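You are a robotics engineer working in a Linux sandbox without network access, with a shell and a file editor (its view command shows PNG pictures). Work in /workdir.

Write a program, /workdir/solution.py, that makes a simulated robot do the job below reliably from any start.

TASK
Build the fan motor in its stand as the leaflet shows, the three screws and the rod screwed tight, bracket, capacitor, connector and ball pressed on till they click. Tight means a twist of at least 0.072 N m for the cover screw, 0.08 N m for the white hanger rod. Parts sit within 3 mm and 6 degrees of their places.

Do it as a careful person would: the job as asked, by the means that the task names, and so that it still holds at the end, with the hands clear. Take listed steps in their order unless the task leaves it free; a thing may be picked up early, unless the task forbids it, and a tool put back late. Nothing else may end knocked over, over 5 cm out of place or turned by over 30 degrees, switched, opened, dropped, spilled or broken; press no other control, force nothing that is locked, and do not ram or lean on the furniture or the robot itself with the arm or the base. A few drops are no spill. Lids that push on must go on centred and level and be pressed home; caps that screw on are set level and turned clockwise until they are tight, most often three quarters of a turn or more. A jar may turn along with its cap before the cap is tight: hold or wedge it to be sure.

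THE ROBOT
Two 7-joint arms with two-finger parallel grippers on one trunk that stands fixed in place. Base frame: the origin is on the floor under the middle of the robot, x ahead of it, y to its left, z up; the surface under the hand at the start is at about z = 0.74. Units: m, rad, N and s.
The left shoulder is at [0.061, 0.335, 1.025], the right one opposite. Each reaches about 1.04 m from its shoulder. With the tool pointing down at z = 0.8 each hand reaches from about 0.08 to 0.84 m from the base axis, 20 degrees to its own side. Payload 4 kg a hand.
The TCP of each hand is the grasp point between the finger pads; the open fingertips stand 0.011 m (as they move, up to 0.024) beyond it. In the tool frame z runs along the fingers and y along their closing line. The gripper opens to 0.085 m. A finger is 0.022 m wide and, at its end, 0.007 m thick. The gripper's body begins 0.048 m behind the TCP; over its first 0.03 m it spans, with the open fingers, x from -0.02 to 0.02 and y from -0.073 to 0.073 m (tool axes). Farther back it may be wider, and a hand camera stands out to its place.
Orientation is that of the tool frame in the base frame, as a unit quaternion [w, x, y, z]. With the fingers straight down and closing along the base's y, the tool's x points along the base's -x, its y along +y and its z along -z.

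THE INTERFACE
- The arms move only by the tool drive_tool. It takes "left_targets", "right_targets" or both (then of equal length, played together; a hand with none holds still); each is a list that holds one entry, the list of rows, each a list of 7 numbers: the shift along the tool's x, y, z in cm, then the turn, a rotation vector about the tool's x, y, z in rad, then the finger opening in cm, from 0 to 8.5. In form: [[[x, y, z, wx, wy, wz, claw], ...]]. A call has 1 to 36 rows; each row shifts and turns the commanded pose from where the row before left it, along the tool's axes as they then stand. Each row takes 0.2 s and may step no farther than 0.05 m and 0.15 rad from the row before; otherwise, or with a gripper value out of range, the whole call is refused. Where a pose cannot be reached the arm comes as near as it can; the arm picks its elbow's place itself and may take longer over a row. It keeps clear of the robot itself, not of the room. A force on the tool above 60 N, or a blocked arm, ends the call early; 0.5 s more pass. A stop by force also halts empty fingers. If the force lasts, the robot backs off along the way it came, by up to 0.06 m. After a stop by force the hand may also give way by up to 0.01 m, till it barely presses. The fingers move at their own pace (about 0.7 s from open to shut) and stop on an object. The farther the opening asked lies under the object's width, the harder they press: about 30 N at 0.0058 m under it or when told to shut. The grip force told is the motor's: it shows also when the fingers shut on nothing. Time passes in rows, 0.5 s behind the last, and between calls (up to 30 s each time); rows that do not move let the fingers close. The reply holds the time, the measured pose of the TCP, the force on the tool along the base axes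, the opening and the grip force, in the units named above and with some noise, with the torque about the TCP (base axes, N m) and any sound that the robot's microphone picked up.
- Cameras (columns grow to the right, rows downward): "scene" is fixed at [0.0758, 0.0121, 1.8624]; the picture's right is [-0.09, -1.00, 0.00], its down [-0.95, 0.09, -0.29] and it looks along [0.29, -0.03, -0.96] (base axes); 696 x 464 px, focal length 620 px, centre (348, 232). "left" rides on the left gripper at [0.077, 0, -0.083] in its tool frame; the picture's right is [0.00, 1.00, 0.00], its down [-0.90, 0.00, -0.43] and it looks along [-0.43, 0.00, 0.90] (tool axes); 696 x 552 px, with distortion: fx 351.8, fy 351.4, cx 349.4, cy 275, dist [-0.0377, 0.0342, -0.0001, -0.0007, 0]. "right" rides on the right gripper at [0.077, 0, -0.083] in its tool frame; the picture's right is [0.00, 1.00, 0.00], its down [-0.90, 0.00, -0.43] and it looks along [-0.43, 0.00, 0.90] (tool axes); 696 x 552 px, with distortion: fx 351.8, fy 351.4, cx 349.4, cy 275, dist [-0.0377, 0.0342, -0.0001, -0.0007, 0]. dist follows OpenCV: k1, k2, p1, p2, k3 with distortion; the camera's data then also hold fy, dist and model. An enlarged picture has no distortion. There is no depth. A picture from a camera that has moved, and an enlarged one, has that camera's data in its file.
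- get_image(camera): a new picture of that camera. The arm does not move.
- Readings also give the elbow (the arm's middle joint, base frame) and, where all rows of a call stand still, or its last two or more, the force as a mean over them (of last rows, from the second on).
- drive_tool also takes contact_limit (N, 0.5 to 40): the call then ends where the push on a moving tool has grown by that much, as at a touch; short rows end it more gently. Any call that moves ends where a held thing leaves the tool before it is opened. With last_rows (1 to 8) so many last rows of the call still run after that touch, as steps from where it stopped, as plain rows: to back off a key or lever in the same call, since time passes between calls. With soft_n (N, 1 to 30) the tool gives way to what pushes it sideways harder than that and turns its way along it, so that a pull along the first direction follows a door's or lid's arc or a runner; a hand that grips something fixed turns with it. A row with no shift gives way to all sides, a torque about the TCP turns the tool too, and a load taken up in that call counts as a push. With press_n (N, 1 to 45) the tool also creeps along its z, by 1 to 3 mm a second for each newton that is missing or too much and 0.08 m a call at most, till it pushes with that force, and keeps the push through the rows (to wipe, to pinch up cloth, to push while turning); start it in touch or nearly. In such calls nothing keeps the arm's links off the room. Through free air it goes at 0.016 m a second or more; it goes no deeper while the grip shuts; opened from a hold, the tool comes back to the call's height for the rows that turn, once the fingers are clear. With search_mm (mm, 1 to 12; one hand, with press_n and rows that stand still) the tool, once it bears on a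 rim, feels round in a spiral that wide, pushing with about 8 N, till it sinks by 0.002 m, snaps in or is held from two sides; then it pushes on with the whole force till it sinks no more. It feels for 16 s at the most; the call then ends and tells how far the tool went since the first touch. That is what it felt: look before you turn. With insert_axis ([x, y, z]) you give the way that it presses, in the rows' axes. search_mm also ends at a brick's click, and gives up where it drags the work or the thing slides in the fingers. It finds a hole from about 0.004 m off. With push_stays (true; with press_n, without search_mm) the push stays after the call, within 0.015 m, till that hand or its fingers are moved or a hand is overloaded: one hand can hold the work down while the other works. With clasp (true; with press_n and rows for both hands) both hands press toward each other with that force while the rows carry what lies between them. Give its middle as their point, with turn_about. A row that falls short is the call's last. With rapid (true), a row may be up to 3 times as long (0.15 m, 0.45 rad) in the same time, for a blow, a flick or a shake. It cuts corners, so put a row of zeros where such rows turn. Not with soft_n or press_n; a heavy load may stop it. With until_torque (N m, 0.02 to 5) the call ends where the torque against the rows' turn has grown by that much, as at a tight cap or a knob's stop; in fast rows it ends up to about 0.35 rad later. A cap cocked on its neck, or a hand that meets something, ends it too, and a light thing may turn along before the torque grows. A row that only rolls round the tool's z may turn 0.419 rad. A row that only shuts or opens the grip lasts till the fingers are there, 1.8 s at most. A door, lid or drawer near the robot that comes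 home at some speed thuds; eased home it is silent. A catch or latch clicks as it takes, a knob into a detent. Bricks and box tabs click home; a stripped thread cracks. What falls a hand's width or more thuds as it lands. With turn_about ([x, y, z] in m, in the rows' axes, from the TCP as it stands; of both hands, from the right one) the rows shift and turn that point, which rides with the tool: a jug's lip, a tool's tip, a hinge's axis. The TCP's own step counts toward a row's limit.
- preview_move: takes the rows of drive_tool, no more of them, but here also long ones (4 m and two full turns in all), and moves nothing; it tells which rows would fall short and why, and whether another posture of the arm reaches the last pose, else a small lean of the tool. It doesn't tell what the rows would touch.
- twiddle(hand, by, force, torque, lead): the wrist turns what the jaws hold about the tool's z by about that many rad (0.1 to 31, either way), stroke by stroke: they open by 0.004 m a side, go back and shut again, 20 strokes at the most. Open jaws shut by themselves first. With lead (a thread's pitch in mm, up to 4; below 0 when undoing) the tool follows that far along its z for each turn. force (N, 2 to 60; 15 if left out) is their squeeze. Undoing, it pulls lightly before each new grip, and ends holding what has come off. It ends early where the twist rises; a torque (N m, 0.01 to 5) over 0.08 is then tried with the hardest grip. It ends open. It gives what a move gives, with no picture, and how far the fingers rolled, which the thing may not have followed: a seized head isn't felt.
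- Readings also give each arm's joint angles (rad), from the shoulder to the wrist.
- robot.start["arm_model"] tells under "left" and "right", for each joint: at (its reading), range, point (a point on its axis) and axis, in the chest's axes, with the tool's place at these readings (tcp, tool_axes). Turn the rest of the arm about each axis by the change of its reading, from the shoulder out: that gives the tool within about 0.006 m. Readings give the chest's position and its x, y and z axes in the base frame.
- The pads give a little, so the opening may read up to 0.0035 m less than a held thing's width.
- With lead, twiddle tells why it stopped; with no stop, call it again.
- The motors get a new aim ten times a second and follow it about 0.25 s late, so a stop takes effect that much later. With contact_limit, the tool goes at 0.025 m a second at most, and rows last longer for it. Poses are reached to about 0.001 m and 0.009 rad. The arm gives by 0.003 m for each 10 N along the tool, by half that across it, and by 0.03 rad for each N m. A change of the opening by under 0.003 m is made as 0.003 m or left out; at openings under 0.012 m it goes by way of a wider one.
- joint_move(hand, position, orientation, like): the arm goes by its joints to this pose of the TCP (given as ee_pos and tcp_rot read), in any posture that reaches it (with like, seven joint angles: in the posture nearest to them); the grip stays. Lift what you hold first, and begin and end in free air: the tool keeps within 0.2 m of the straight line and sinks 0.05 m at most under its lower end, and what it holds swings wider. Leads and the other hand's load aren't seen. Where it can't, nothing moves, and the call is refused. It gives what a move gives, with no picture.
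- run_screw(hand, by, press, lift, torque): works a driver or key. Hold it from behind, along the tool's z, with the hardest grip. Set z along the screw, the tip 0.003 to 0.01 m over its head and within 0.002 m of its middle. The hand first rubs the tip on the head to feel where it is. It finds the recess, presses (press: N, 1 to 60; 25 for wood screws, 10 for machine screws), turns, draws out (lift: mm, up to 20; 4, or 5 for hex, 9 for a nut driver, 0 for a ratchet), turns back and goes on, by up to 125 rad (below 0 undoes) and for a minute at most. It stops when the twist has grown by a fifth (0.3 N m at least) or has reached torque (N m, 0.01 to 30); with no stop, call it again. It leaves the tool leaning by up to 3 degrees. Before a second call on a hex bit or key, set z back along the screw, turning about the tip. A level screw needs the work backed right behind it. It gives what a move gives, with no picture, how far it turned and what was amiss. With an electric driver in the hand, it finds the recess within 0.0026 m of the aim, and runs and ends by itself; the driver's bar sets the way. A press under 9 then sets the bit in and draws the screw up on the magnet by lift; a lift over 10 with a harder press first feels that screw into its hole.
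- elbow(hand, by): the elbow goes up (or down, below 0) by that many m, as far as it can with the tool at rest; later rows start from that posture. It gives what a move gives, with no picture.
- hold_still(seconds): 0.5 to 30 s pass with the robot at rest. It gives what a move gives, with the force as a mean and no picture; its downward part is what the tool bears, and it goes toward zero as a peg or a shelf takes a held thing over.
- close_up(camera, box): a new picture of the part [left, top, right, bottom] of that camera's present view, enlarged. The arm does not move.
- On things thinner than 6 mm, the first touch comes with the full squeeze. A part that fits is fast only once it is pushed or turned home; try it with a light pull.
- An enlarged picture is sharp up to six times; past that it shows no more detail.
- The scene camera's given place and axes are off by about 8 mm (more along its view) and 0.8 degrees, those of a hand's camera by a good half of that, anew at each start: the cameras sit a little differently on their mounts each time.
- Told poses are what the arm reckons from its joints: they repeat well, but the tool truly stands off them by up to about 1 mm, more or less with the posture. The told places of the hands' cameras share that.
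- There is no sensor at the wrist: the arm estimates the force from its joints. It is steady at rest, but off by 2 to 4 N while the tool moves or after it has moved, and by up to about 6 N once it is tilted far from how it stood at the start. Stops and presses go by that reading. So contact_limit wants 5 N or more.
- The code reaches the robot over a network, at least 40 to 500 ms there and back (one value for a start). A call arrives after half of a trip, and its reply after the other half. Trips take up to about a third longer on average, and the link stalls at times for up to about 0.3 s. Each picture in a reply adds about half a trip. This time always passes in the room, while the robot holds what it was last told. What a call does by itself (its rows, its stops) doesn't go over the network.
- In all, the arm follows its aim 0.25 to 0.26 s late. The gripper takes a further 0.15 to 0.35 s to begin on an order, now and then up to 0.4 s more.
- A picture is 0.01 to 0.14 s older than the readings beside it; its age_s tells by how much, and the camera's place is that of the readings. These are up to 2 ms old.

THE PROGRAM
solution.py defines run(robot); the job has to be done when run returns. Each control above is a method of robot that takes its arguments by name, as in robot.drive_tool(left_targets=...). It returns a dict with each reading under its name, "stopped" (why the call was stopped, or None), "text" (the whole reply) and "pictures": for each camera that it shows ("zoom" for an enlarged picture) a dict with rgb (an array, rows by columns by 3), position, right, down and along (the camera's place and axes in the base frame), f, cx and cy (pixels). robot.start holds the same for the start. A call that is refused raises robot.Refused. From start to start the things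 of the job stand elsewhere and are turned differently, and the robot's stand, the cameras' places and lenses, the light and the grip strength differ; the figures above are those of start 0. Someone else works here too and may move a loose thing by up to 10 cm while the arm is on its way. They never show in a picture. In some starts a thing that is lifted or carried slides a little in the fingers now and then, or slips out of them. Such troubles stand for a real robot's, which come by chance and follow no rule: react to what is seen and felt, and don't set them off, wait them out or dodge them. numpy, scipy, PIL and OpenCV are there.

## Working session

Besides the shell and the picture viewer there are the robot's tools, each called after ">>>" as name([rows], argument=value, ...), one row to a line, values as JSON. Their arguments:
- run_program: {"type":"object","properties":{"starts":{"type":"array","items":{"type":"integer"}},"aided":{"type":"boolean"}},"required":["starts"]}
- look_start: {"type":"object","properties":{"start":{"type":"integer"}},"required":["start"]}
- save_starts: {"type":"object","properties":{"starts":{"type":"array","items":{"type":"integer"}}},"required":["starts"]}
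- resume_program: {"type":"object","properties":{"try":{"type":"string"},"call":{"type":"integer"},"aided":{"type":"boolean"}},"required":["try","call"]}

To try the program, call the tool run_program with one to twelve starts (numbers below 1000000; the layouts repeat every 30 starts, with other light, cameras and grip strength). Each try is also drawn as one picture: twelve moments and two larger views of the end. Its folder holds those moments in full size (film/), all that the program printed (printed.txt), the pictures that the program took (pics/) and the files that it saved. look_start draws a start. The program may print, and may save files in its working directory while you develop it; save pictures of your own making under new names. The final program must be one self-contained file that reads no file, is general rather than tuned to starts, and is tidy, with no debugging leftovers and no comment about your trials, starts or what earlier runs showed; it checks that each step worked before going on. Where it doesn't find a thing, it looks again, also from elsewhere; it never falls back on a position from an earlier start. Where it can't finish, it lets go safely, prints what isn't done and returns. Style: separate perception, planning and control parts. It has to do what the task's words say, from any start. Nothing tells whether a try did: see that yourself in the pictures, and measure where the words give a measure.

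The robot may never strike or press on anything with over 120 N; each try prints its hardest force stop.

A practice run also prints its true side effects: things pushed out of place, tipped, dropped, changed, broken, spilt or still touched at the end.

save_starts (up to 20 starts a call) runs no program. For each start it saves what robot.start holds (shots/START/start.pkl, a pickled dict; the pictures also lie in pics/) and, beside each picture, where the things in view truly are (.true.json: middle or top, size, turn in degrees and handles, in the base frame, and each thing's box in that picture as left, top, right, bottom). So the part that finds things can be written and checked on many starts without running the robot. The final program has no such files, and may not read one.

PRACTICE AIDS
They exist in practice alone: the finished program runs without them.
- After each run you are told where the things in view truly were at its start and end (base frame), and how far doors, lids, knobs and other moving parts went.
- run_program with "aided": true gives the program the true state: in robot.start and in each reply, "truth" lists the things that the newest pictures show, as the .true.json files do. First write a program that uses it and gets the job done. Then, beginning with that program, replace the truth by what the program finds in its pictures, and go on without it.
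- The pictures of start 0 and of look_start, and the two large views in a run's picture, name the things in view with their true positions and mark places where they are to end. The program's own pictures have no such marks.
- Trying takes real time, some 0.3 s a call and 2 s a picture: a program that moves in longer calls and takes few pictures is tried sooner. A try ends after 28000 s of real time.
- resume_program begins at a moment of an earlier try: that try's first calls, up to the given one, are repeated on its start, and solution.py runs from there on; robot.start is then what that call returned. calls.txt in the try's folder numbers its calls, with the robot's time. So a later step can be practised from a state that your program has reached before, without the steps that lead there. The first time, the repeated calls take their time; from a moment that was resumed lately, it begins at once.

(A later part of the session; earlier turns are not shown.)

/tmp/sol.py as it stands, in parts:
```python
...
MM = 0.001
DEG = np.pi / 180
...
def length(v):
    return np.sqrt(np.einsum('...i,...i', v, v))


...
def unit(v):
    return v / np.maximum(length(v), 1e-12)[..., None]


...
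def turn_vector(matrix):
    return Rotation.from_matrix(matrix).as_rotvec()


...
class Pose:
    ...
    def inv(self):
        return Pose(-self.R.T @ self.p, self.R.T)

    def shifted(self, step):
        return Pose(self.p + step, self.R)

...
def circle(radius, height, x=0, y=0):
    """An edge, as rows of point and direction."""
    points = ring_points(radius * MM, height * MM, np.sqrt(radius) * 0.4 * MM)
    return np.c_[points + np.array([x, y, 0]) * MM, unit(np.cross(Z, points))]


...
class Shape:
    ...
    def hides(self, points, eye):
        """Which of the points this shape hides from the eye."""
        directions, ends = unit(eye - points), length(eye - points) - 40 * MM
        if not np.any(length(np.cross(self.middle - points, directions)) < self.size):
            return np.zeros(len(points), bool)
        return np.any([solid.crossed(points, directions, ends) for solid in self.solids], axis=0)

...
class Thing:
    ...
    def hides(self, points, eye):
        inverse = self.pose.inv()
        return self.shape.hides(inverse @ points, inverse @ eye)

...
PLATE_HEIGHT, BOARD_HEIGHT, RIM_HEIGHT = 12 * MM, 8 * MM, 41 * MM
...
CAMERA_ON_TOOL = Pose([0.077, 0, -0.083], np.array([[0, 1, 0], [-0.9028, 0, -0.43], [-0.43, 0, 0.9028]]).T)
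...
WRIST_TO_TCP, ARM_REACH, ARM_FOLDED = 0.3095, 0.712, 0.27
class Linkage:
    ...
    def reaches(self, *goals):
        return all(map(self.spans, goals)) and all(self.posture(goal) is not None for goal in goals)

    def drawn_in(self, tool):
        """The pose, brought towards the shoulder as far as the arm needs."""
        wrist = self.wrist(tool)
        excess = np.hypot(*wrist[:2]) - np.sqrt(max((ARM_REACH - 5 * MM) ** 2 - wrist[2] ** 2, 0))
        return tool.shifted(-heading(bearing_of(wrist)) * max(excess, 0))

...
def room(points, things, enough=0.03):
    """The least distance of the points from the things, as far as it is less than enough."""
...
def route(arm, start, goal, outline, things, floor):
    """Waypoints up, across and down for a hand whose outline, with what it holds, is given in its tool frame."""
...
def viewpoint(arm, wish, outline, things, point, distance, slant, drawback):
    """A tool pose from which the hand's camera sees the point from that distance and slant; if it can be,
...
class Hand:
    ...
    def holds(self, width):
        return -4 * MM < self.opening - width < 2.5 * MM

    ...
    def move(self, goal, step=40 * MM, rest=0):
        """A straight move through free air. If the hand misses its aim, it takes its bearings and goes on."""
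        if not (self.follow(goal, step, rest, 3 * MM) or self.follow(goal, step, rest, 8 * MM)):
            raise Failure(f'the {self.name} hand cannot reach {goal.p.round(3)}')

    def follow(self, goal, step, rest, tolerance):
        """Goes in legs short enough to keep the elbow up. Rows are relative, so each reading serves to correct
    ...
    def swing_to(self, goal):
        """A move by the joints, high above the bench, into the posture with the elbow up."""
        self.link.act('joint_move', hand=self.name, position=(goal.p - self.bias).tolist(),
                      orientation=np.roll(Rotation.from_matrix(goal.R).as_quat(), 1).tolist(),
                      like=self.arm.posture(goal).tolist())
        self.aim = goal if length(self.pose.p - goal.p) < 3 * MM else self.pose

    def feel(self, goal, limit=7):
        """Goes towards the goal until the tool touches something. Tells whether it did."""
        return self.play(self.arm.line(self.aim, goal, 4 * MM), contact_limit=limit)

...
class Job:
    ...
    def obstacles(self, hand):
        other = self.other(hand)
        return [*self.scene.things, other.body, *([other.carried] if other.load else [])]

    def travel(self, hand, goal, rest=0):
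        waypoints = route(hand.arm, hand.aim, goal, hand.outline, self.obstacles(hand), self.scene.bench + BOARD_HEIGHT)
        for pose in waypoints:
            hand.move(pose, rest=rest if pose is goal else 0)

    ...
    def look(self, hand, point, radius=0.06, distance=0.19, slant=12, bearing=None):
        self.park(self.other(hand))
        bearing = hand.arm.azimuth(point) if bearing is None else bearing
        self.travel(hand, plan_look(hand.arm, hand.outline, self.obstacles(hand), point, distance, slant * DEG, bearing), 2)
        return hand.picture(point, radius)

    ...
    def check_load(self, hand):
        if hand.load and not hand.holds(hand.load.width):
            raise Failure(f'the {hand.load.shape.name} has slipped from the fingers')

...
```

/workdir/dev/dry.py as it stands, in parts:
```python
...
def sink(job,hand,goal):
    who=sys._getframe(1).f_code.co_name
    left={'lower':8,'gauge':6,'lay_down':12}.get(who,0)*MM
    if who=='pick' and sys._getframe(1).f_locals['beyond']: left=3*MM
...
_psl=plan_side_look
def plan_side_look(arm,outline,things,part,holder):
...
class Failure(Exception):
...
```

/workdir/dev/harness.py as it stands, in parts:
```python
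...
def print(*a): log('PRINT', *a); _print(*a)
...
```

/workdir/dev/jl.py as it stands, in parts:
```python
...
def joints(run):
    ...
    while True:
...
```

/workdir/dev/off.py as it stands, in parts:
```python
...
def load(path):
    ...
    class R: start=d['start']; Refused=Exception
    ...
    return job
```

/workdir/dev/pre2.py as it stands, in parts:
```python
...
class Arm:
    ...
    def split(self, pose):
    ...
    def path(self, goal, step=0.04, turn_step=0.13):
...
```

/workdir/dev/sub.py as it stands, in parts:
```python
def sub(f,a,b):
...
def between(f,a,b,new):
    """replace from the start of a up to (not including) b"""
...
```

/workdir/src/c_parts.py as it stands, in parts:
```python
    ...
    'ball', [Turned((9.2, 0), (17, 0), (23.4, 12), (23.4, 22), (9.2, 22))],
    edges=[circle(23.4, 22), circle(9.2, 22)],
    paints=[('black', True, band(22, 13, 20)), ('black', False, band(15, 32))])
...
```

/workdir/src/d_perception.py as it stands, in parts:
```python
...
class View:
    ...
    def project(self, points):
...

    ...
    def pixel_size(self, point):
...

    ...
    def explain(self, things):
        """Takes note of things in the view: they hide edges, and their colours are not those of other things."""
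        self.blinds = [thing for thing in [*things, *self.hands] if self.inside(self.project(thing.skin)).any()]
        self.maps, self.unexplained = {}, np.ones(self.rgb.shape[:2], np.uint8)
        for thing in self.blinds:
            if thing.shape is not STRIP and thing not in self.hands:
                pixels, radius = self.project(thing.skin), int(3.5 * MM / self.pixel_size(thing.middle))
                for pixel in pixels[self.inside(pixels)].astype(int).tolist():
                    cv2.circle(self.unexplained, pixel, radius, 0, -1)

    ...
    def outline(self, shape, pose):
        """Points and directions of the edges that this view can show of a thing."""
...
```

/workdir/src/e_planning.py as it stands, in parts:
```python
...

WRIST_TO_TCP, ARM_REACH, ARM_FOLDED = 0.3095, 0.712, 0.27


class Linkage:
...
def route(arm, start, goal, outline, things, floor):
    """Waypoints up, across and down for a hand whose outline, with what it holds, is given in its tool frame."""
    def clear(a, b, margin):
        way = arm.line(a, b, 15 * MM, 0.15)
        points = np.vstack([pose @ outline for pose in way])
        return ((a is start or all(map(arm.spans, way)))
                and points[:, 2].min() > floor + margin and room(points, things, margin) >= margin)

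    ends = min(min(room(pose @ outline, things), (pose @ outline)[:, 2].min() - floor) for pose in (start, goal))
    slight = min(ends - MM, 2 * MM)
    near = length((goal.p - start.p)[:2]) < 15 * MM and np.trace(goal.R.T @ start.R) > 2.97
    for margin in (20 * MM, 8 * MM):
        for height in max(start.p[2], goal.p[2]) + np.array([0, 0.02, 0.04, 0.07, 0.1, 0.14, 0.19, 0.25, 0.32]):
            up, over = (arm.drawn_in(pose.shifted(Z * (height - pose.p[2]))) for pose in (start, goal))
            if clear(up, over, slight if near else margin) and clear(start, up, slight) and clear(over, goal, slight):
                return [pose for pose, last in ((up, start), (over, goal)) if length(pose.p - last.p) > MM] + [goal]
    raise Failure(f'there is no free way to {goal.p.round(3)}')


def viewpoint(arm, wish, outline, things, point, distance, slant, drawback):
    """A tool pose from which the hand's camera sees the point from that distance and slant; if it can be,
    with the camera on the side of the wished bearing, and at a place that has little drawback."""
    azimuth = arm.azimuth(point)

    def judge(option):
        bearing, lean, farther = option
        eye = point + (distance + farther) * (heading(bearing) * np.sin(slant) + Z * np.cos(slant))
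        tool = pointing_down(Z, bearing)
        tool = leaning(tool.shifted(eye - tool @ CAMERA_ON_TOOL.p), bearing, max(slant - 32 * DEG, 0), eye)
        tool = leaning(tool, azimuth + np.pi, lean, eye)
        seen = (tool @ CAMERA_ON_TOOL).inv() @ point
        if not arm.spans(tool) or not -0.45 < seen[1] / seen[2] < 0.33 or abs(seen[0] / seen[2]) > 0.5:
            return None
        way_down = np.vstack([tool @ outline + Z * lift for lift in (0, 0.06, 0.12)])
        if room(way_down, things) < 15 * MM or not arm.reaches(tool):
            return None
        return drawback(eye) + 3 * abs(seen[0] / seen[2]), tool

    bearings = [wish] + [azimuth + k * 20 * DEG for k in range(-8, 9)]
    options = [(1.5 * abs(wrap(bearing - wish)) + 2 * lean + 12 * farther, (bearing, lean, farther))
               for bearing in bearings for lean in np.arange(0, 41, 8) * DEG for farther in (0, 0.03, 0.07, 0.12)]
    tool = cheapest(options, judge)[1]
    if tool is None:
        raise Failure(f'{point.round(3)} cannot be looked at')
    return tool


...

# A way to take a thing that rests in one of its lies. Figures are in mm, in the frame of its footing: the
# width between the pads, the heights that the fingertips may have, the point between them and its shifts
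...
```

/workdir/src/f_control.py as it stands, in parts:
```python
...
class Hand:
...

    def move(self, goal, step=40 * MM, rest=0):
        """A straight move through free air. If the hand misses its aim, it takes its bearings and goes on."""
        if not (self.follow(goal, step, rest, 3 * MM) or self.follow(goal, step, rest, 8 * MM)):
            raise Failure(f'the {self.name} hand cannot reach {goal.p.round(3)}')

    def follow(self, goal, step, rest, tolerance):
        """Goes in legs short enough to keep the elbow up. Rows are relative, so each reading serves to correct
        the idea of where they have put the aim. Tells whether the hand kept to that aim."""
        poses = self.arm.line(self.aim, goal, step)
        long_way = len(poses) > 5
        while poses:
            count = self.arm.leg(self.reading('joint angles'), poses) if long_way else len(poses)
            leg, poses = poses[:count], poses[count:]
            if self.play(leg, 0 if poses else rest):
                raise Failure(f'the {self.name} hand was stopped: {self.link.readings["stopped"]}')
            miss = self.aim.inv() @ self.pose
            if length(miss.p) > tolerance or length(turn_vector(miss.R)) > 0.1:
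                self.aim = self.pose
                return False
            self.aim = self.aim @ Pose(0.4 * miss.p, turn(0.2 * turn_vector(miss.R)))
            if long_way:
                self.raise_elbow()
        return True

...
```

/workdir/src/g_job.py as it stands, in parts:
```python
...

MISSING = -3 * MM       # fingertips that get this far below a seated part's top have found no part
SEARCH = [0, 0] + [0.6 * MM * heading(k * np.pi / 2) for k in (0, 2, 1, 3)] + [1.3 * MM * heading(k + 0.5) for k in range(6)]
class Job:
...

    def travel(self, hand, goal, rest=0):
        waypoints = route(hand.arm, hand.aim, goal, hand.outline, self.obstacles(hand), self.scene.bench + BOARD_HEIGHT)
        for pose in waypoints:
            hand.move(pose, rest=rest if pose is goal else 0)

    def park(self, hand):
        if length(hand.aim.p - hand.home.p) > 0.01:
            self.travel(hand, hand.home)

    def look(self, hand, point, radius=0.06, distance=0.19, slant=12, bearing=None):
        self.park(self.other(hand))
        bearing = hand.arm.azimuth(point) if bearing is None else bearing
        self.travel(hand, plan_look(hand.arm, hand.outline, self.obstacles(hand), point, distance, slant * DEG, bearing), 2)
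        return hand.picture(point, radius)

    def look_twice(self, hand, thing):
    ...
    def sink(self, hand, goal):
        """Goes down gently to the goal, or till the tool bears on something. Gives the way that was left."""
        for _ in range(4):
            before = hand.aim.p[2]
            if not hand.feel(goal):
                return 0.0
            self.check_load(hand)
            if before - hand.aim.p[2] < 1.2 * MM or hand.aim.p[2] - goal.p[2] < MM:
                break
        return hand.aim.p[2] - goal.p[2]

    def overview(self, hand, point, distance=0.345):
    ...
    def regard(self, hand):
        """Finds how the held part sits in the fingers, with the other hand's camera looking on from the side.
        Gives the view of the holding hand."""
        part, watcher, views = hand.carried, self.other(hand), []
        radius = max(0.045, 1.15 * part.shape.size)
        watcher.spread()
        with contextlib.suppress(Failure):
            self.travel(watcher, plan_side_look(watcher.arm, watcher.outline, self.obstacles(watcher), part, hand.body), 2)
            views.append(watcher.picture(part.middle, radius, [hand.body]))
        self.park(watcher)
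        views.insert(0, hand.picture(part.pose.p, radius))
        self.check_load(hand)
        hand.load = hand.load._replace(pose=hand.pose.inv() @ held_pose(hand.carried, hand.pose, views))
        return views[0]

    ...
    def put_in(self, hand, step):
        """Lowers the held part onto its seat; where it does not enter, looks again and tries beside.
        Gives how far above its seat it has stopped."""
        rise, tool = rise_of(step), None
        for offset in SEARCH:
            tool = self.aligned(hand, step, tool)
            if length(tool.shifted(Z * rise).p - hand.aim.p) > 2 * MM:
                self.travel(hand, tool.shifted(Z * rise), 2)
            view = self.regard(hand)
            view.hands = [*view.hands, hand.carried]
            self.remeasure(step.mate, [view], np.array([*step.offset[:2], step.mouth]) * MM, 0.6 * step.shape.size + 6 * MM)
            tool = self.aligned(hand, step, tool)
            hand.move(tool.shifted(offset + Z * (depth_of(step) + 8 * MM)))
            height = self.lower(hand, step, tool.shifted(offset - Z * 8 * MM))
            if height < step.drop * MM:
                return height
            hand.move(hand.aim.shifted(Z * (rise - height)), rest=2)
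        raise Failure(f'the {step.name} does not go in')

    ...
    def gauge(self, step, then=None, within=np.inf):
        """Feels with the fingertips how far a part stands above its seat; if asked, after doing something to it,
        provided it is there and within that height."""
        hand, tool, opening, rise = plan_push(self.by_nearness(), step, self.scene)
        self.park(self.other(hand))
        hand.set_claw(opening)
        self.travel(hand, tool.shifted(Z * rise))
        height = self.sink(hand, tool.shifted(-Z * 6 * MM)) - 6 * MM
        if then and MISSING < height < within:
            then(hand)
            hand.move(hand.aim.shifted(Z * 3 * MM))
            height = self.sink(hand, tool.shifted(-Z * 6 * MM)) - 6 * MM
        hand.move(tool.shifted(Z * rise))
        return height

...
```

```bash
cd /workdir && cat > /tmp/j.py <<'EOF'
import pickle,glob,numpy as np
for f in sorted(glob.glob('/workdir/runs/031_*/joints.pkl')):
    fh=open(f,'rb'); R=[]
    while True:
        try: R.append(pickle.load(fh))
        except Exception: break
    for s in ('left','right'):
        q=np.array([r[3][s+'_joint angles'] for r in R]); c=np.array([r[0] for r in R])
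        m=(np.abs(q[:,2])>1.6)
        runs=np.flatnonzero(np.diff(np.r_[0,m,0]))
        print(f.split('/')[-2],s,len(q),'mirrored',m.sum(),[(int(c[a]),int(c[b-1])) for a,b in zip(runs[::2],runs[1::2])][:8],'max|q3| %.2f'%np.abs(q[:,2]).max(), 'maxz %.2f'%max(r[3][s+'_ee_pos'][2] for r in R))
EOF
python3 /tmp/j.py; grep -h "inspect upper cover\|calibrated left" runs/031_*/log.txt | cut -c1-200
```

```text
031_start1 left 858 mirrored 0 [] max|q3| 1.36 maxz 1.13
031_start1 right 858 mirrored 0 [] max|q3| 1.11 maxz 1.08
031_start10 left 384 mirrored 0 [] max|q3| 1.13 maxz 1.12
031_start10 right 384 mirrored 0 [] max|q3| 0.72 maxz 1.06
031_start14 left 859 mirrored 0 [] max|q3| 1.22 maxz 1.12
031_start14 right 859 mirrored 0 [] max|q3| 0.83 maxz 1.06
031_start17 left 641 mirrored 0 [] max|q3| 1.20 maxz 1.28
031_start17 right 641 mirrored 0 [] max|q3| 0.76 maxz 1.06
031_start19 left 821 mirrored 0 [] max|q3| 1.42 maxz 1.12
031_start19 right 821 mirrored 0 [] max|q3| 0.78 maxz 1.06
031_start2 left 1506 mirrored 0 [] max|q3| 1.33 maxz 1.13
031_start2 right 1506 mirrored 0 [] max|q3| 0.91 maxz 1.08
031_start22 left 1062 mirrored 0 [] max|q3| 1.19 maxz 1.12
031_start22 right 1062 mirrored 0 [] max|q3| 0.96 maxz 1.06
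031_start4 left 1011 mirrored 0 [] max|q3| 1.59 maxz 1.12
031_start4 right 1011 mirrored 0 [] max|q3| 1.26 maxz 1.06
031_start7 left 1405 mirrored 3 [(868, 868), (870, 871)] max|q3| 1.63 maxz 1.12
031_start7 right 1405 mirrored 0 [] max|q3| 0.85 maxz 1.06
031_start8 left 738 mirrored 4 [(779, 782)] max|q3| 1.62 maxz 1.25
031_start8 right 738 mirrored 0 [] max|q3| 1.30 maxz 1.08
  22    60 calibrated left (1.0 -1.7 2.2) (-6.4 -6.2 -0.3) motor (567.4 157.3 782.0) tilt 0.0 yaw 0.4 bias (0.0 0.0 0.0) miss 0.32 n 3 white [109.6 100.   88.6]
 264   515 inspect upper cover miss (0.2 -0.1 0.0) [0.92, 0.9] free (0.2 -0.1 0.5) tilt 0.3 [0.93, 0.9] truth d(-10.2 -0.2 1.3) t0 y-90.0
  23    65 calibrated left (-4.1 0.7 1.5) (-10.0 -5.4 -11.2) motor (568.9 106.4 781.5) tilt 0.0 yaw 0.6 bias (0.0 0.0 0.0) miss 0.18 n 3 white [105.1 100.   90.2]
 265   564 inspect upper cover miss (-0.3 -0.2 0.0) [0.86, 0.89] free (0.1 0.2 0.3) tilt 0.7 [0.88, 0.87] truth d(-8.5 -1.2 0.8) t0 y-90.0
  23    56 calibrated left (-0.9 3.4 -2.4) (7.5 -3.9 2.2) motor (516.9 57.0 781.2) tilt 0.0 yaw -0.6 bias (0.0 0.0 0.0) miss 0.38 n 3 white [104.  100.   93.3]
 262   459 inspect upper cover miss (0.2 0.4 0.0) [0.87, 0.83] free (0.0 -0.1 0.6) tilt 0.4 [0.88, 0.82] truth d(-10.0 0.7 0.5) t0 y-90.0
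  23    66 calibrated left (1.3 -1.6 -3.3) (-0.3 -8.4 10.0) motor (618.6 106.4 781.4) tilt 0.0 yaw -0.3 bias (0.0 0.0 0.0) miss 0.12 n 3 white [102.7 100.   91.2]
 267   584 inspect upper cover miss (-0.1 0.6 0.0) [0.84, 0.87] free (0.4 -0.5 1.5) tilt 0.1 [0.87, 0.86] truth d(-9.1 0.2 0.7) t0 y-89.0
  23    56 calibrated left (-2.3 3.8 -6.1) (-0.7 2.2 -9.4) motor (568.6 105.6 782.0) tilt 0.0 yaw 0.7 bias (0.0 0.0 0.0) miss 0.24 n 3 white [108.3 100.   90.4]
 266   478 inspect upper cover miss (-0.5 -1.1 0.0) [0.66, 0.72] free (0.2 -0.3 0.9) tilt 0.0 [0.65, 0.73] truth d(-8.6 -1.4 1.3) t0 y-93.0
  23    66 calibrated left (0.4 -1.5 -1.0) (1.5 0.6 -16.7) motor (567.4 106.2 781.1) tilt 0.0 yaw 0.9 bias (0.0 0.0 0.0) miss 0.21 n 3 white [104.6 100.   90.6]
 311   641 inspect upper cover miss (-0.4 -0.4 0.0) [0.9, 0.67] free (0.4 0.0 1.3) tilt 0.0 [0.9, 0.54] truth d(-10.5 -1.7 0.4) t0 y-89.0
  23    63 calibrated left (-0.9 -1.5 6.7) (6.4 6.7 5.0) motor (568.3 7.6 781.4) tilt 0.0 yaw 0.0 bias (0.0 0.0 0.0) miss 0.39 n 3 white [109.4 100.   86.3]
 263   519 inspect upper cover miss (-0.1 -0.2 0.0) [0.85, 0.84] free (0.2 -0.1 0.5) tilt 0.2 [0.85, 0.83] truth d(-9.1 0.0 0.7) t0 y-89.0
  23    61 calibrated left (-0.9 -3.1 -10.8) (-0.3 5.7 -17.8) motor (418.4 8.0 781.4) tilt 0.0 yaw 1.3 bias (0.0 0.0 0.0) miss 0.20 n 3 white [106. 100.  91.]
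 262   506 inspect upper cover miss (0.5 0.5 0.0) [0.91, 0.37] free (0.4 -0.2 1.4) tilt 0.1 [0.92, 0.34] truth d(-9.1 1.1 0.7) t0 y-91.0
  21    54 calibrated left (-0.6 0.2 -0.0) (-3.9 4.1 -10.4) motor (468.6 156.5 781.7) tilt 0.0 yaw 0.7 bias (0.0 0.0 0.0) miss 0.19 n 3 white [105.9 100.   89.1]
 280   500 inspect upper cover miss (-0.1 -0.1 0.0) [0.84, 0.83] free (0.3 0.1 1.0) tilt 0.2 [0.86, 0.77] truth d(-9.3 -0.7 1.0) t0 y-89.0
  22    57 calibrated left (-0.2 0.8 2.8) (-0.9 8.8 -10.9) motor (418.1 56.1 781.3) tilt 0.0 yaw 0.6 bias (0.0 0.0 0.0) miss 0.57 n 3 white [113.2 100.   88. ]
 260   472 inspect upper cover miss (0.2 0.4 0.0) [0.89, 0.69] free (0.1 0.1 0.6) tilt 0.4 [0.9, 0.63] truth d(-9.0 -0.8 0.6) t0 y-90.0
```

```bash
cd /workdir && cat dev/lib.py dev/sub.py dev/mk.sh; cat dev/dry.py | head -70
```

```text
import glob,pickle,sys,time
for f in sorted(glob.glob('/workdir/src/[a-e]_*.py')): exec(compile(open(f).read(),f,'exec'))
sys.path.insert(0,'/workdir/dev')
from show import montage
np.set_printoptions(precision=2,suppress=True,linewidth=170)
def draw(v,shape,pose,im=None,col=(0,0,255),crop=None,txt=''):
    im=np.ascontiguousarray(v.rgb[:,:,::-1]).astype(np.uint8) if im is None else im
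    P,_=v.outline(shape,pose)
    for u in v.project(P): cv2.circle(im,(int(u[0]*16),int(u[1]*16)),16,col,-1,cv2.LINE_AA,4)
    if crop:
        c=v.project(pose@shape.middle); h=max(40,shape.size*crop/v.pixel_size(pose.p))
        s=200/h; im=cv2.warpAffine(im,np.array([[s,0,200-s*c[0]],[0,s,200-s*c[1]]]),(400,400))
    cv2.putText(im,txt,(4,20),0,0.6,(0,255,255),2)
    return im
def datasets():
    return {int(g.split('start')[1].split('/')[0]):pickle.load(open(g,'rb')) for g in sorted(glob.glob('/workdir/runs/02[01]_*/data.pkl'))}
CAL=pickle.load(open('/workdir/dev/cal.pkl','rb')) if glob.glob('/workdir/dev/cal.pkl') else {}
NAMES={'ball bearing':BEARING,'rotor ring':RING,'wound stator':STATOR,'brass spacer':SPACER,'upper motor cover':UPPER_COVER,'black collar':COLLAR,'white bell cover':BELL,'cover screw':SCREW,'clip bracket':BRACKET,'black box capacitor':CAPACITOR,'blue connector':CONNECTOR,'white hanger rod':ROD,'black hanger ball':BALL,'yellow screwdriver':DRIVER}
def cams(s,d):
    out={}
    for h in ('left','right'):
        e=Pose(*CAL[s,h]); v=View(d['cal'+h+'0'],e)
        w=np.median(sample(v.rgb,v.project(d['org']+[.0178,.007,.781]+band(0,65.5))[None])[0],0); out[h]=(e,w/w[1])
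    return out
def bbox_mid(t):
    P=t.pose@t.shape.skin; return t.middle
import json
from PIL import Image
SHAPES={s.name:s for s in list(globals().values()) if isinstance(s,Shape)}
def records(run,tag=''):
    f=open(f'/workdir/runs/{run}/rec.pkl','rb'); out=[]
    while True:
        try: r=pickle.load(f)
        except EOFError: break
        r['run']=run
        if r['tag'].startswith(tag): out.append(r)
    return out
@functools.lru_cache(None)
def picfiles(run):
    calls=[int(l.split()[0]) for l in open(f'/workdir/runs/{run}/calls.txt') if 'close_up' in l]
    fs=sorted(glob.glob(f'/workdir/runs/{run}/pics/*_zoom.json'),key=lambda f:int(f.split('/')[-1].split('_')[0]))
    return dict(zip(calls[::-1],[f[:-5] for f in fs[::-1]]))
def picfile(run,call): return picfiles(run)[call]
def view_of(r,off=None):
    base=picfile(r['run'],r['call'])
    p=json.load(open(base+'.json')); p['rgb']=np.array(Image.open(base+'.png').convert('RGB'))
    bl=[Thing(gripper_shape(o) if n=='gripper' else SHAPES[n],Pose(q,R)) for n,q,R,o in r['blinds']]
    v=View(p,Pose(),r['white'],[b for b in bl if b.shape.name=='gripper']); v.camera=Pose(*r['camera']); v.explain([b for b in bl if b.shape.name!='gripper'])
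    return v,[Thing(SHAPES[n],Pose(q,R)) for n,q,R in r['things']]
def sub(f,a,b):
    f='/workdir/'+(f if '/' in f else {'a':'src/a_math.py','b':'src/b_solids.py','c':'src/c_parts.py','d':'src/d_perception.py','e':'src/e_planning.py','f':'src/f_control.py','g':'src/g_job.py','h':'dev/harness.py'}[f])
    s=open(f).read(); assert s.count(a)==1,(f,a,s.count(a)); open(f,'w').write(s.replace(a,b))
def between(f,a,b,new):
    """replace from the start of a up to (not including) b"""
    f='/workdir/'+(f if '/' in f else {'a':'src/a_math.py','b':'src/b_solids.py','c':'src/c_parts.py','d':'src/d_perception.py','e':'src/e_planning.py','f':'src/f_control.py','g':'src/g_job.py','h':'dev/harness.py'}[f])
    s=open(f).read(); assert s.count(a)==1,(f,a,s.count(a)); i=s.index(a); j=s.index(b,i+1) if b else len(s); open(f,'w').write(s[:i]+new+s[j:])
#!/bin/bash
# usage: mk.sh ['python options']
cd /workdir; cat src/*.py > /tmp/sol.py; python3 - "$1" <<'P'
import sys
open('/workdir/solution.py','w').write(open('/tmp/sol.py').read()+open('/workdir/dev/harness.py').read().replace('#OPTIONS',sys.argv[1]))
P
python3 -m pyflakes solution.py 2>/dev/null | head; python3 -c "import ast;ast.parse(open('/workdir/solution.py').read())"
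# dry run with mock perception: python3 dev/dry.py part nparts [names]
exec(open('/workdir/dev/off.py').read())
import os,traceback
src=open('/workdir/dev/ev.py').read().split("if __name__")[0].split('\n',2)[2]; exec(src)
cv2.setNumThreads(1)
def scenes():
    os.makedirs('/workdir/dev/scenes',exist_ok=True)
    for name,make in cases():
        def get(name=name,make=make):
            f=f'/workdir/dev/scenes/{name}.pkl'
            if not os.path.exists(f):
                V,motor,T=make(); bench=motor.p[2]-RIM_HEIGHT
                found=recognise(V,[s.shape for s in leaflet_steps()]+[STRIP,DRIVER],bench,[Thing(LOWER_COVER,motor)]); out=[]
                for t in found:
                    v=min(V,key=lambda v:np.abs((v.project(t.middle)-v.size/2)/v.size).max()); v.explain([]); g=Ground(v,t.middle,bench)
                    out.append((t.shape.name,t.pose.p,t.pose.R,t.quality,g.__dict__))
                pickle.dump((motor.p,motor.R,out),open(f,'wb'))
            return pickle.load(open(f,'rb'))
        yield name,get
START=pickle.load(open('/workdir/runs/029_start5/state_0588.pkl','rb'))['start']
class Fake:
    start=START; Refused=KeyError
    def hold_still(s,**k): return dict(START,text='')
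OUT=[]
def say(*a): OUT.append(' '.join(map(str,a)))
Hand.pose=property(lambda h:getattr(h,'aim',Pose())); Hand.opening=property(lambda h:h.load.width if getattr(h,'load',None) else getattr(h,'claw',.06))
def play(h,poses,rest=0,**o):
    h.rows=getattr(h,'rows',0)+len(poses)+3
    for g in poses:
        if isinstance(g,Pose): h.aim=g
        else: h.claw=g
    if isinstance(g:=poses[-1] if len(poses) else None,Pose) and not h.arm.spans(g): say('[beyond %s %s]'%(h.name,(g.p*1e3).round()))
    return False
Hand.play=play; Hand.raise_elbow=lambda h:None; Linkage.leg=lambda a,j,p:len(p); Hand.holds=lambda h,w:True; Hand.push=lambda h,*a:setattr(h.link,'snapped',True); Hand.twiddle=lambda *a:True
class FV:
    hands=[]
    def explain(s,t): pass
    def edge_score(s,*a): return [1]
Hand.picture=lambda *a:FV()
def fit(shape,pose,*a): return pose
def held_pose(thing,tool,views):
    if len(views)<2: say('[ONE VIEW %s %s %s %s]'%(thing.shape.name,(tool.p*1e3).round(),tool.axis.round(1),LASTF))
    return thing.pose
def spot(shape,guess,*a): return Thing(shape,guess)
def looks_seated(*a): return True
def screw_head(s,v): return s
def likeness(*a): return 1
Job.nip_screw=(lambda old:lambda *a:old(*a) or True)(Job.nip_screw)
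def examine(job,hand,thing):
    job.look_twice(hand,thing); return thing,getattr(thing,'ground',Level(job.scene.bench+BOARD_HEIGHT))
Job.examine=examine
def sink(job,hand,goal):
    who=sys._getframe(1).f_code.co_name
    left={'lower':8,'gauge':6,'lay_down':12}.get(who,0)*MM
    if who=='pick' and sys._getframe(1).f_locals['beyond']: left=3*MM
    hand.feel(goal.shifted(Z*left)); return left
Job.sink=sink
_cg=Job.choose_grasp
def cg(job,hands,thing,*a):
    g,p=_cg(job,hands,thing,*a); c=thing.footing.inv()@g.tool; lean=angle_between(c.axis,-Z)/DEG
    if p!='work' or lean>5 or g.opening-g.width<.013: say('%s:%s %s l%.0f o%.0f;'%(thing.shape.name,p,g.hand.name[0],lean,(g.opening-g.width)*1e3))
    return g,p
Job.choose_grasp=cg
_psl=plan_side_look
def plan_side_look(arm,outline,things,part,holder):
    t=_psl(arm,outline,things,part,holder); eye=t@CAMERA_ON_TOOL.p
    e=part.pose@part.shape.outline(part.pose.inv()@eye)[:,:3]
    SIDE.append((part.shape.name,holder.hides(e,eye).mean(),angle_between(eye-part.middle,holder.pose@CAMERA_ON_TOOL.p-part.middle)/DEG)); return t
SIDE=[]
class Failure(Exception):
```

```bash
cd /workdir && cp -r src /tmp/src_031 && cat > /tmp/e1.py <<'EOF'
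import sys; sys.path.insert(0,'dev')
from sub import *
# 1 sink / gauge
sub('g','''            if not hand.feel(goal):
                return 0.0
            self.check_load(hand)
            if before - hand.aim.p[2] < 1.2 * MM or hand.aim.p[2] - goal.p[2] < MM:
                break
        return hand.aim.p[2] - goal.p[2]
''','''            touched = hand.feel(goal)
            self.check_load(hand)
            if not touched or before - hand.aim.p[2] < 1.2 * MM or hand.aim.p[2] - goal.p[2] < MM:
                break
        return hand.pose.p[2] - goal.p[2]
''')
sub('g','''        height = self.sink(hand, tool.shifted(-Z * 6 * MM)) - 6 * MM
        if then''','''        height = self.sink(hand, tool.shifted(-Z * OVERTRAVEL)) - OVERTRAVEL
        if then''')
sub('g','''            hand.move(hand.aim.shifted(Z * 3 * MM))
            height = self.sink(hand, tool.shifted(-Z * 6 * MM)) - 6 * MM
''','''            hand.move(hand.aim.shifted(Z * 3 * MM))
            height = self.sink(hand, tool.shifted(-Z * OVERTRAVEL)) - OVERTRAVEL
''')
sub('g','''tool.shifted(offset - Z * 8 * MM))''','''tool.shifted(offset - Z * OVERTRAVEL))''')
sub('g','''MISSING = -3 * MM ''','''OVERTRAVEL = 8 * MM     # the arm gives, so it has to aim this far past a thing to feel it
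MISSING = -3 * MM ''')
# 2 routing
sub('e','''    for margin in (20 * MM, 8 * MM):
        for height in max(start.p[2], goal.p[2]) + np.array([0, 0.02, 0.04, 0.07, 0.1, 0.14, 0.19, 0.25, 0.32]):
''','''    heights = max(start.p[2], goal.p[2]) + np.array([0, 0.02, 0.04, 0.07, 0.1, 0.14, 0.19, 0.25, 0.32])
    for margin in (20 * MM, 8 * MM, slight):
        for height in heights[heights <= max(heights[0], CEILING)]:
''')
sub('e','''WRIST_TO_TCP, ARM_REACH, ARM_FOLDED = 0.3095, 0.712, 0.27
''','''WRIST_TO_TCP, ARM_REACH, ARM_FOLDED = 0.3095, 0.712, 0.27
CEILING = 1.16      # a hand does not climb higher to get past something
''')
sub('e','''        if room(way_down, things) < 15 * MM or not arm.reaches(tool):
            return None
        return drawback(eye) + 3 * abs(seen[0] / seen[2]), tool
''','''        if not allowed(tool) or room(way_down, things) < 15 * MM or not arm.reaches(tool):
            return None
        return drawback(eye) + 3 * abs(seen[0] / seen[2]), tool
''')
sub('e','''def viewpoint(arm, wish, outline, things, point, distance, slant, drawback):''','''def viewpoint(arm, wish, outline, things, point, distance, slant, drawback, allowed=lambda tool: True):''')
between('e','def plan_side_look(','# A way to take a thing','''def plan_side_look(arm, outline, things, part, holder, holding_arm):
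    """A viewpoint that shows much of a part in the holder's fingers, and across the sight of the holder's camera.
    The arm that looks keeps to its own side of the one that holds."""
    own_sight = unit(holder.pose @ CAMERA_ON_TOOL.p - part.middle)
    own_side = arm.side * unit(np.cross(Z, holding_arm.wrist(holder.pose)))

    def drawback(eye):
        edges = part.pose @ part.shape.outline(part.pose.inv() @ eye)[:, :3]
        return 4 * holder.hides(edges, eye).mean() + 2 * max(unit(eye - part.middle) @ own_sight, 0) ** 2

    def allowed(tool):
        hand, wrist = (tool @ [0 * Z, -Z * WRIST_TO_TCP] - holding_arm.shoulder) @ own_side
        return hand > 0 and wrist > 0.17

    return viewpoint(arm, arm.side * 110 * DEG, outline, things, part.middle, 0.23 + part.shape.size, 58 * DEG,
                     drawback, allowed)


''')
sub('g','''            self.travel(watcher, plan_side_look(watcher.arm, watcher.outline, self.obstacles(watcher), part, hand.body), 2)
''','''            beside = plan_side_look(watcher.arm, watcher.outline, self.obstacles(watcher), part, hand.body, hand.arm)
            self.travel(watcher, beside, 2)
''')
between('g','    def travel(self','    def look(self','''    def travel(self, hand, goal, rest=0):
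        for pose in route(hand.arm, hand.aim, goal, hand.outline, self.obstacles(hand), self.scene.bench + BOARD_HEIGHT)[:-1]:
            hand.move(pose, tolerance=20 * MM)
        hand.move(goal, rest=rest)

    def park(self, hand):
        """Sends a hand to its place; if no straight way leads there, up and then by the joints."""
        try:
            if length(hand.aim.p - hand.home.p) > 0.01:
                self.travel(hand, hand.home)
        except Failure:
            hand.move(hand.arm.drawn_in(hand.aim.shifted(Z * max(1.1 - hand.aim.p[2], 0))), tolerance=0.04)
            hand.swing_to(hand.home)

''')
between('f','    def move(self','    def follow(','''    def move(self, goal, step=40 * MM, rest=0, tolerance=8 * MM):
        """A straight move through free air. If the hand misses its aim, it takes its bearings and goes on."""
        if self.follow(goal, step, rest, 3 * MM) or self.follow(goal, step, rest, 8 * MM):
            return
        if length(self.pose.p - goal.p) > tolerance or length(turn_vector(self.pose.R @ goal.R.T)) > 12 * tolerance:
            raise Failure(f'the {self.name} hand cannot reach {goal.p.round(3)}')

''')
# 8 ball
sub('c','edges=[circle(23.4, 22), circle(9.2, 22)],','edges=[circle(23.4, 22), circle(9.2, 22), circle(9.2, 0)],')
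sub('d','radius = self.project(thing.skin), int(3.5 * MM / self.pixel_size(thing.middle))','radius = self.project(thing.skin), int(3.5 * MM * self.focal / length(thing.middle - self.camera.p))')
sub('dev/dry.py','''def plan_side_look(arm,outline,things,part,holder):
    t=_psl(arm,outline,things,part,holder);''','''def plan_side_look(arm,outline,things,part,holder,ha):
    t=_psl(arm,outline,things,part,holder,ha);''')
sub('dev/dry.py',"'gauge':6","'gauge':8")
EOF
python3 /tmp/e1.py; sed -n 70,200p dev/dry.py; ls runs | tail -30
```

```text
class Failure(Exception):
    def __init__(s,m): LASTF[:]=[m]; super().__init__(m)
LASTF=[]
_p=print
def print(*a): say('!!',*a)
def make_job(get):
    p,R,things=get(); job=Job(Fake()); job.note_motor(Pose(p,R))
    for h in job.hands: h.aim=h.home; h.claw=.06
    job.scene.fixtures=[Thing(LEAFLET,job.scene.motor@Pose([0.195,0.078,-RIM_HEIGHT]))]
    for n,q,R,ql,g in things:
        if n=='screw' and q[2]<p[2]-.035 and abs(q[1]-p[1]+.125)<.02: q=q+[.002,0,.008]
        t=Thing(SHAPES[n],Pose(q,R),ql); t.ground=Ground.__new__(Ground); t.ground.__dict__=g; job.note([t])
    job.set_up=lambda:None
    job.search=lambda *a:None
    return job
if __name__=='__main__':
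    part,n=int(sys.argv[1]),int(sys.argv[2])
    for k,(name,get) in enumerate(scenes()):
        if k%n!=part or (len(sys.argv)>3 and not any(name.endswith(a) for a in sys.argv[3:])): continue
        job=make_job(get); t0=time.process_time(); OUT.clear(); job.persist=lambda name,a,most:Job.persist(job,name,a,2)
        try: job.build(); job.withdraw()
        except Failure as f: say('FAILED',f)
        except Exception: say(traceback.format_exc())
        _p(name,'%.0fs rows %d'%(time.process_time()-t0,sum(h.rows for h in job.hands)),' '.join(OUT),flush=True)
    for s in dict.fromkeys(x[0] for x in SIDE):
        a=np.array([x[1:] for x in SIDE if x[0]==s]); _p(s,'hidden %.2f/%.2f angle %.0f/%.0f'%(np.median(a[:,0]),a[:,0].max(),np.median(a[:,1]),a[:,1].min()),end=' | ')
026_start5
026_start6
027_start0
028_start0
029_start1
029_start10
029_start11
029_start15
029_start17
029_start19
029_start2
029_start22
029_start3
029_start4
029_start5
029_start7
030_start0
030_start17
030_start2
030_start7
031_start1
031_start10
031_start14
031_start17
031_start19
031_start2
031_start22
031_start4
031_start7
031_start8
```

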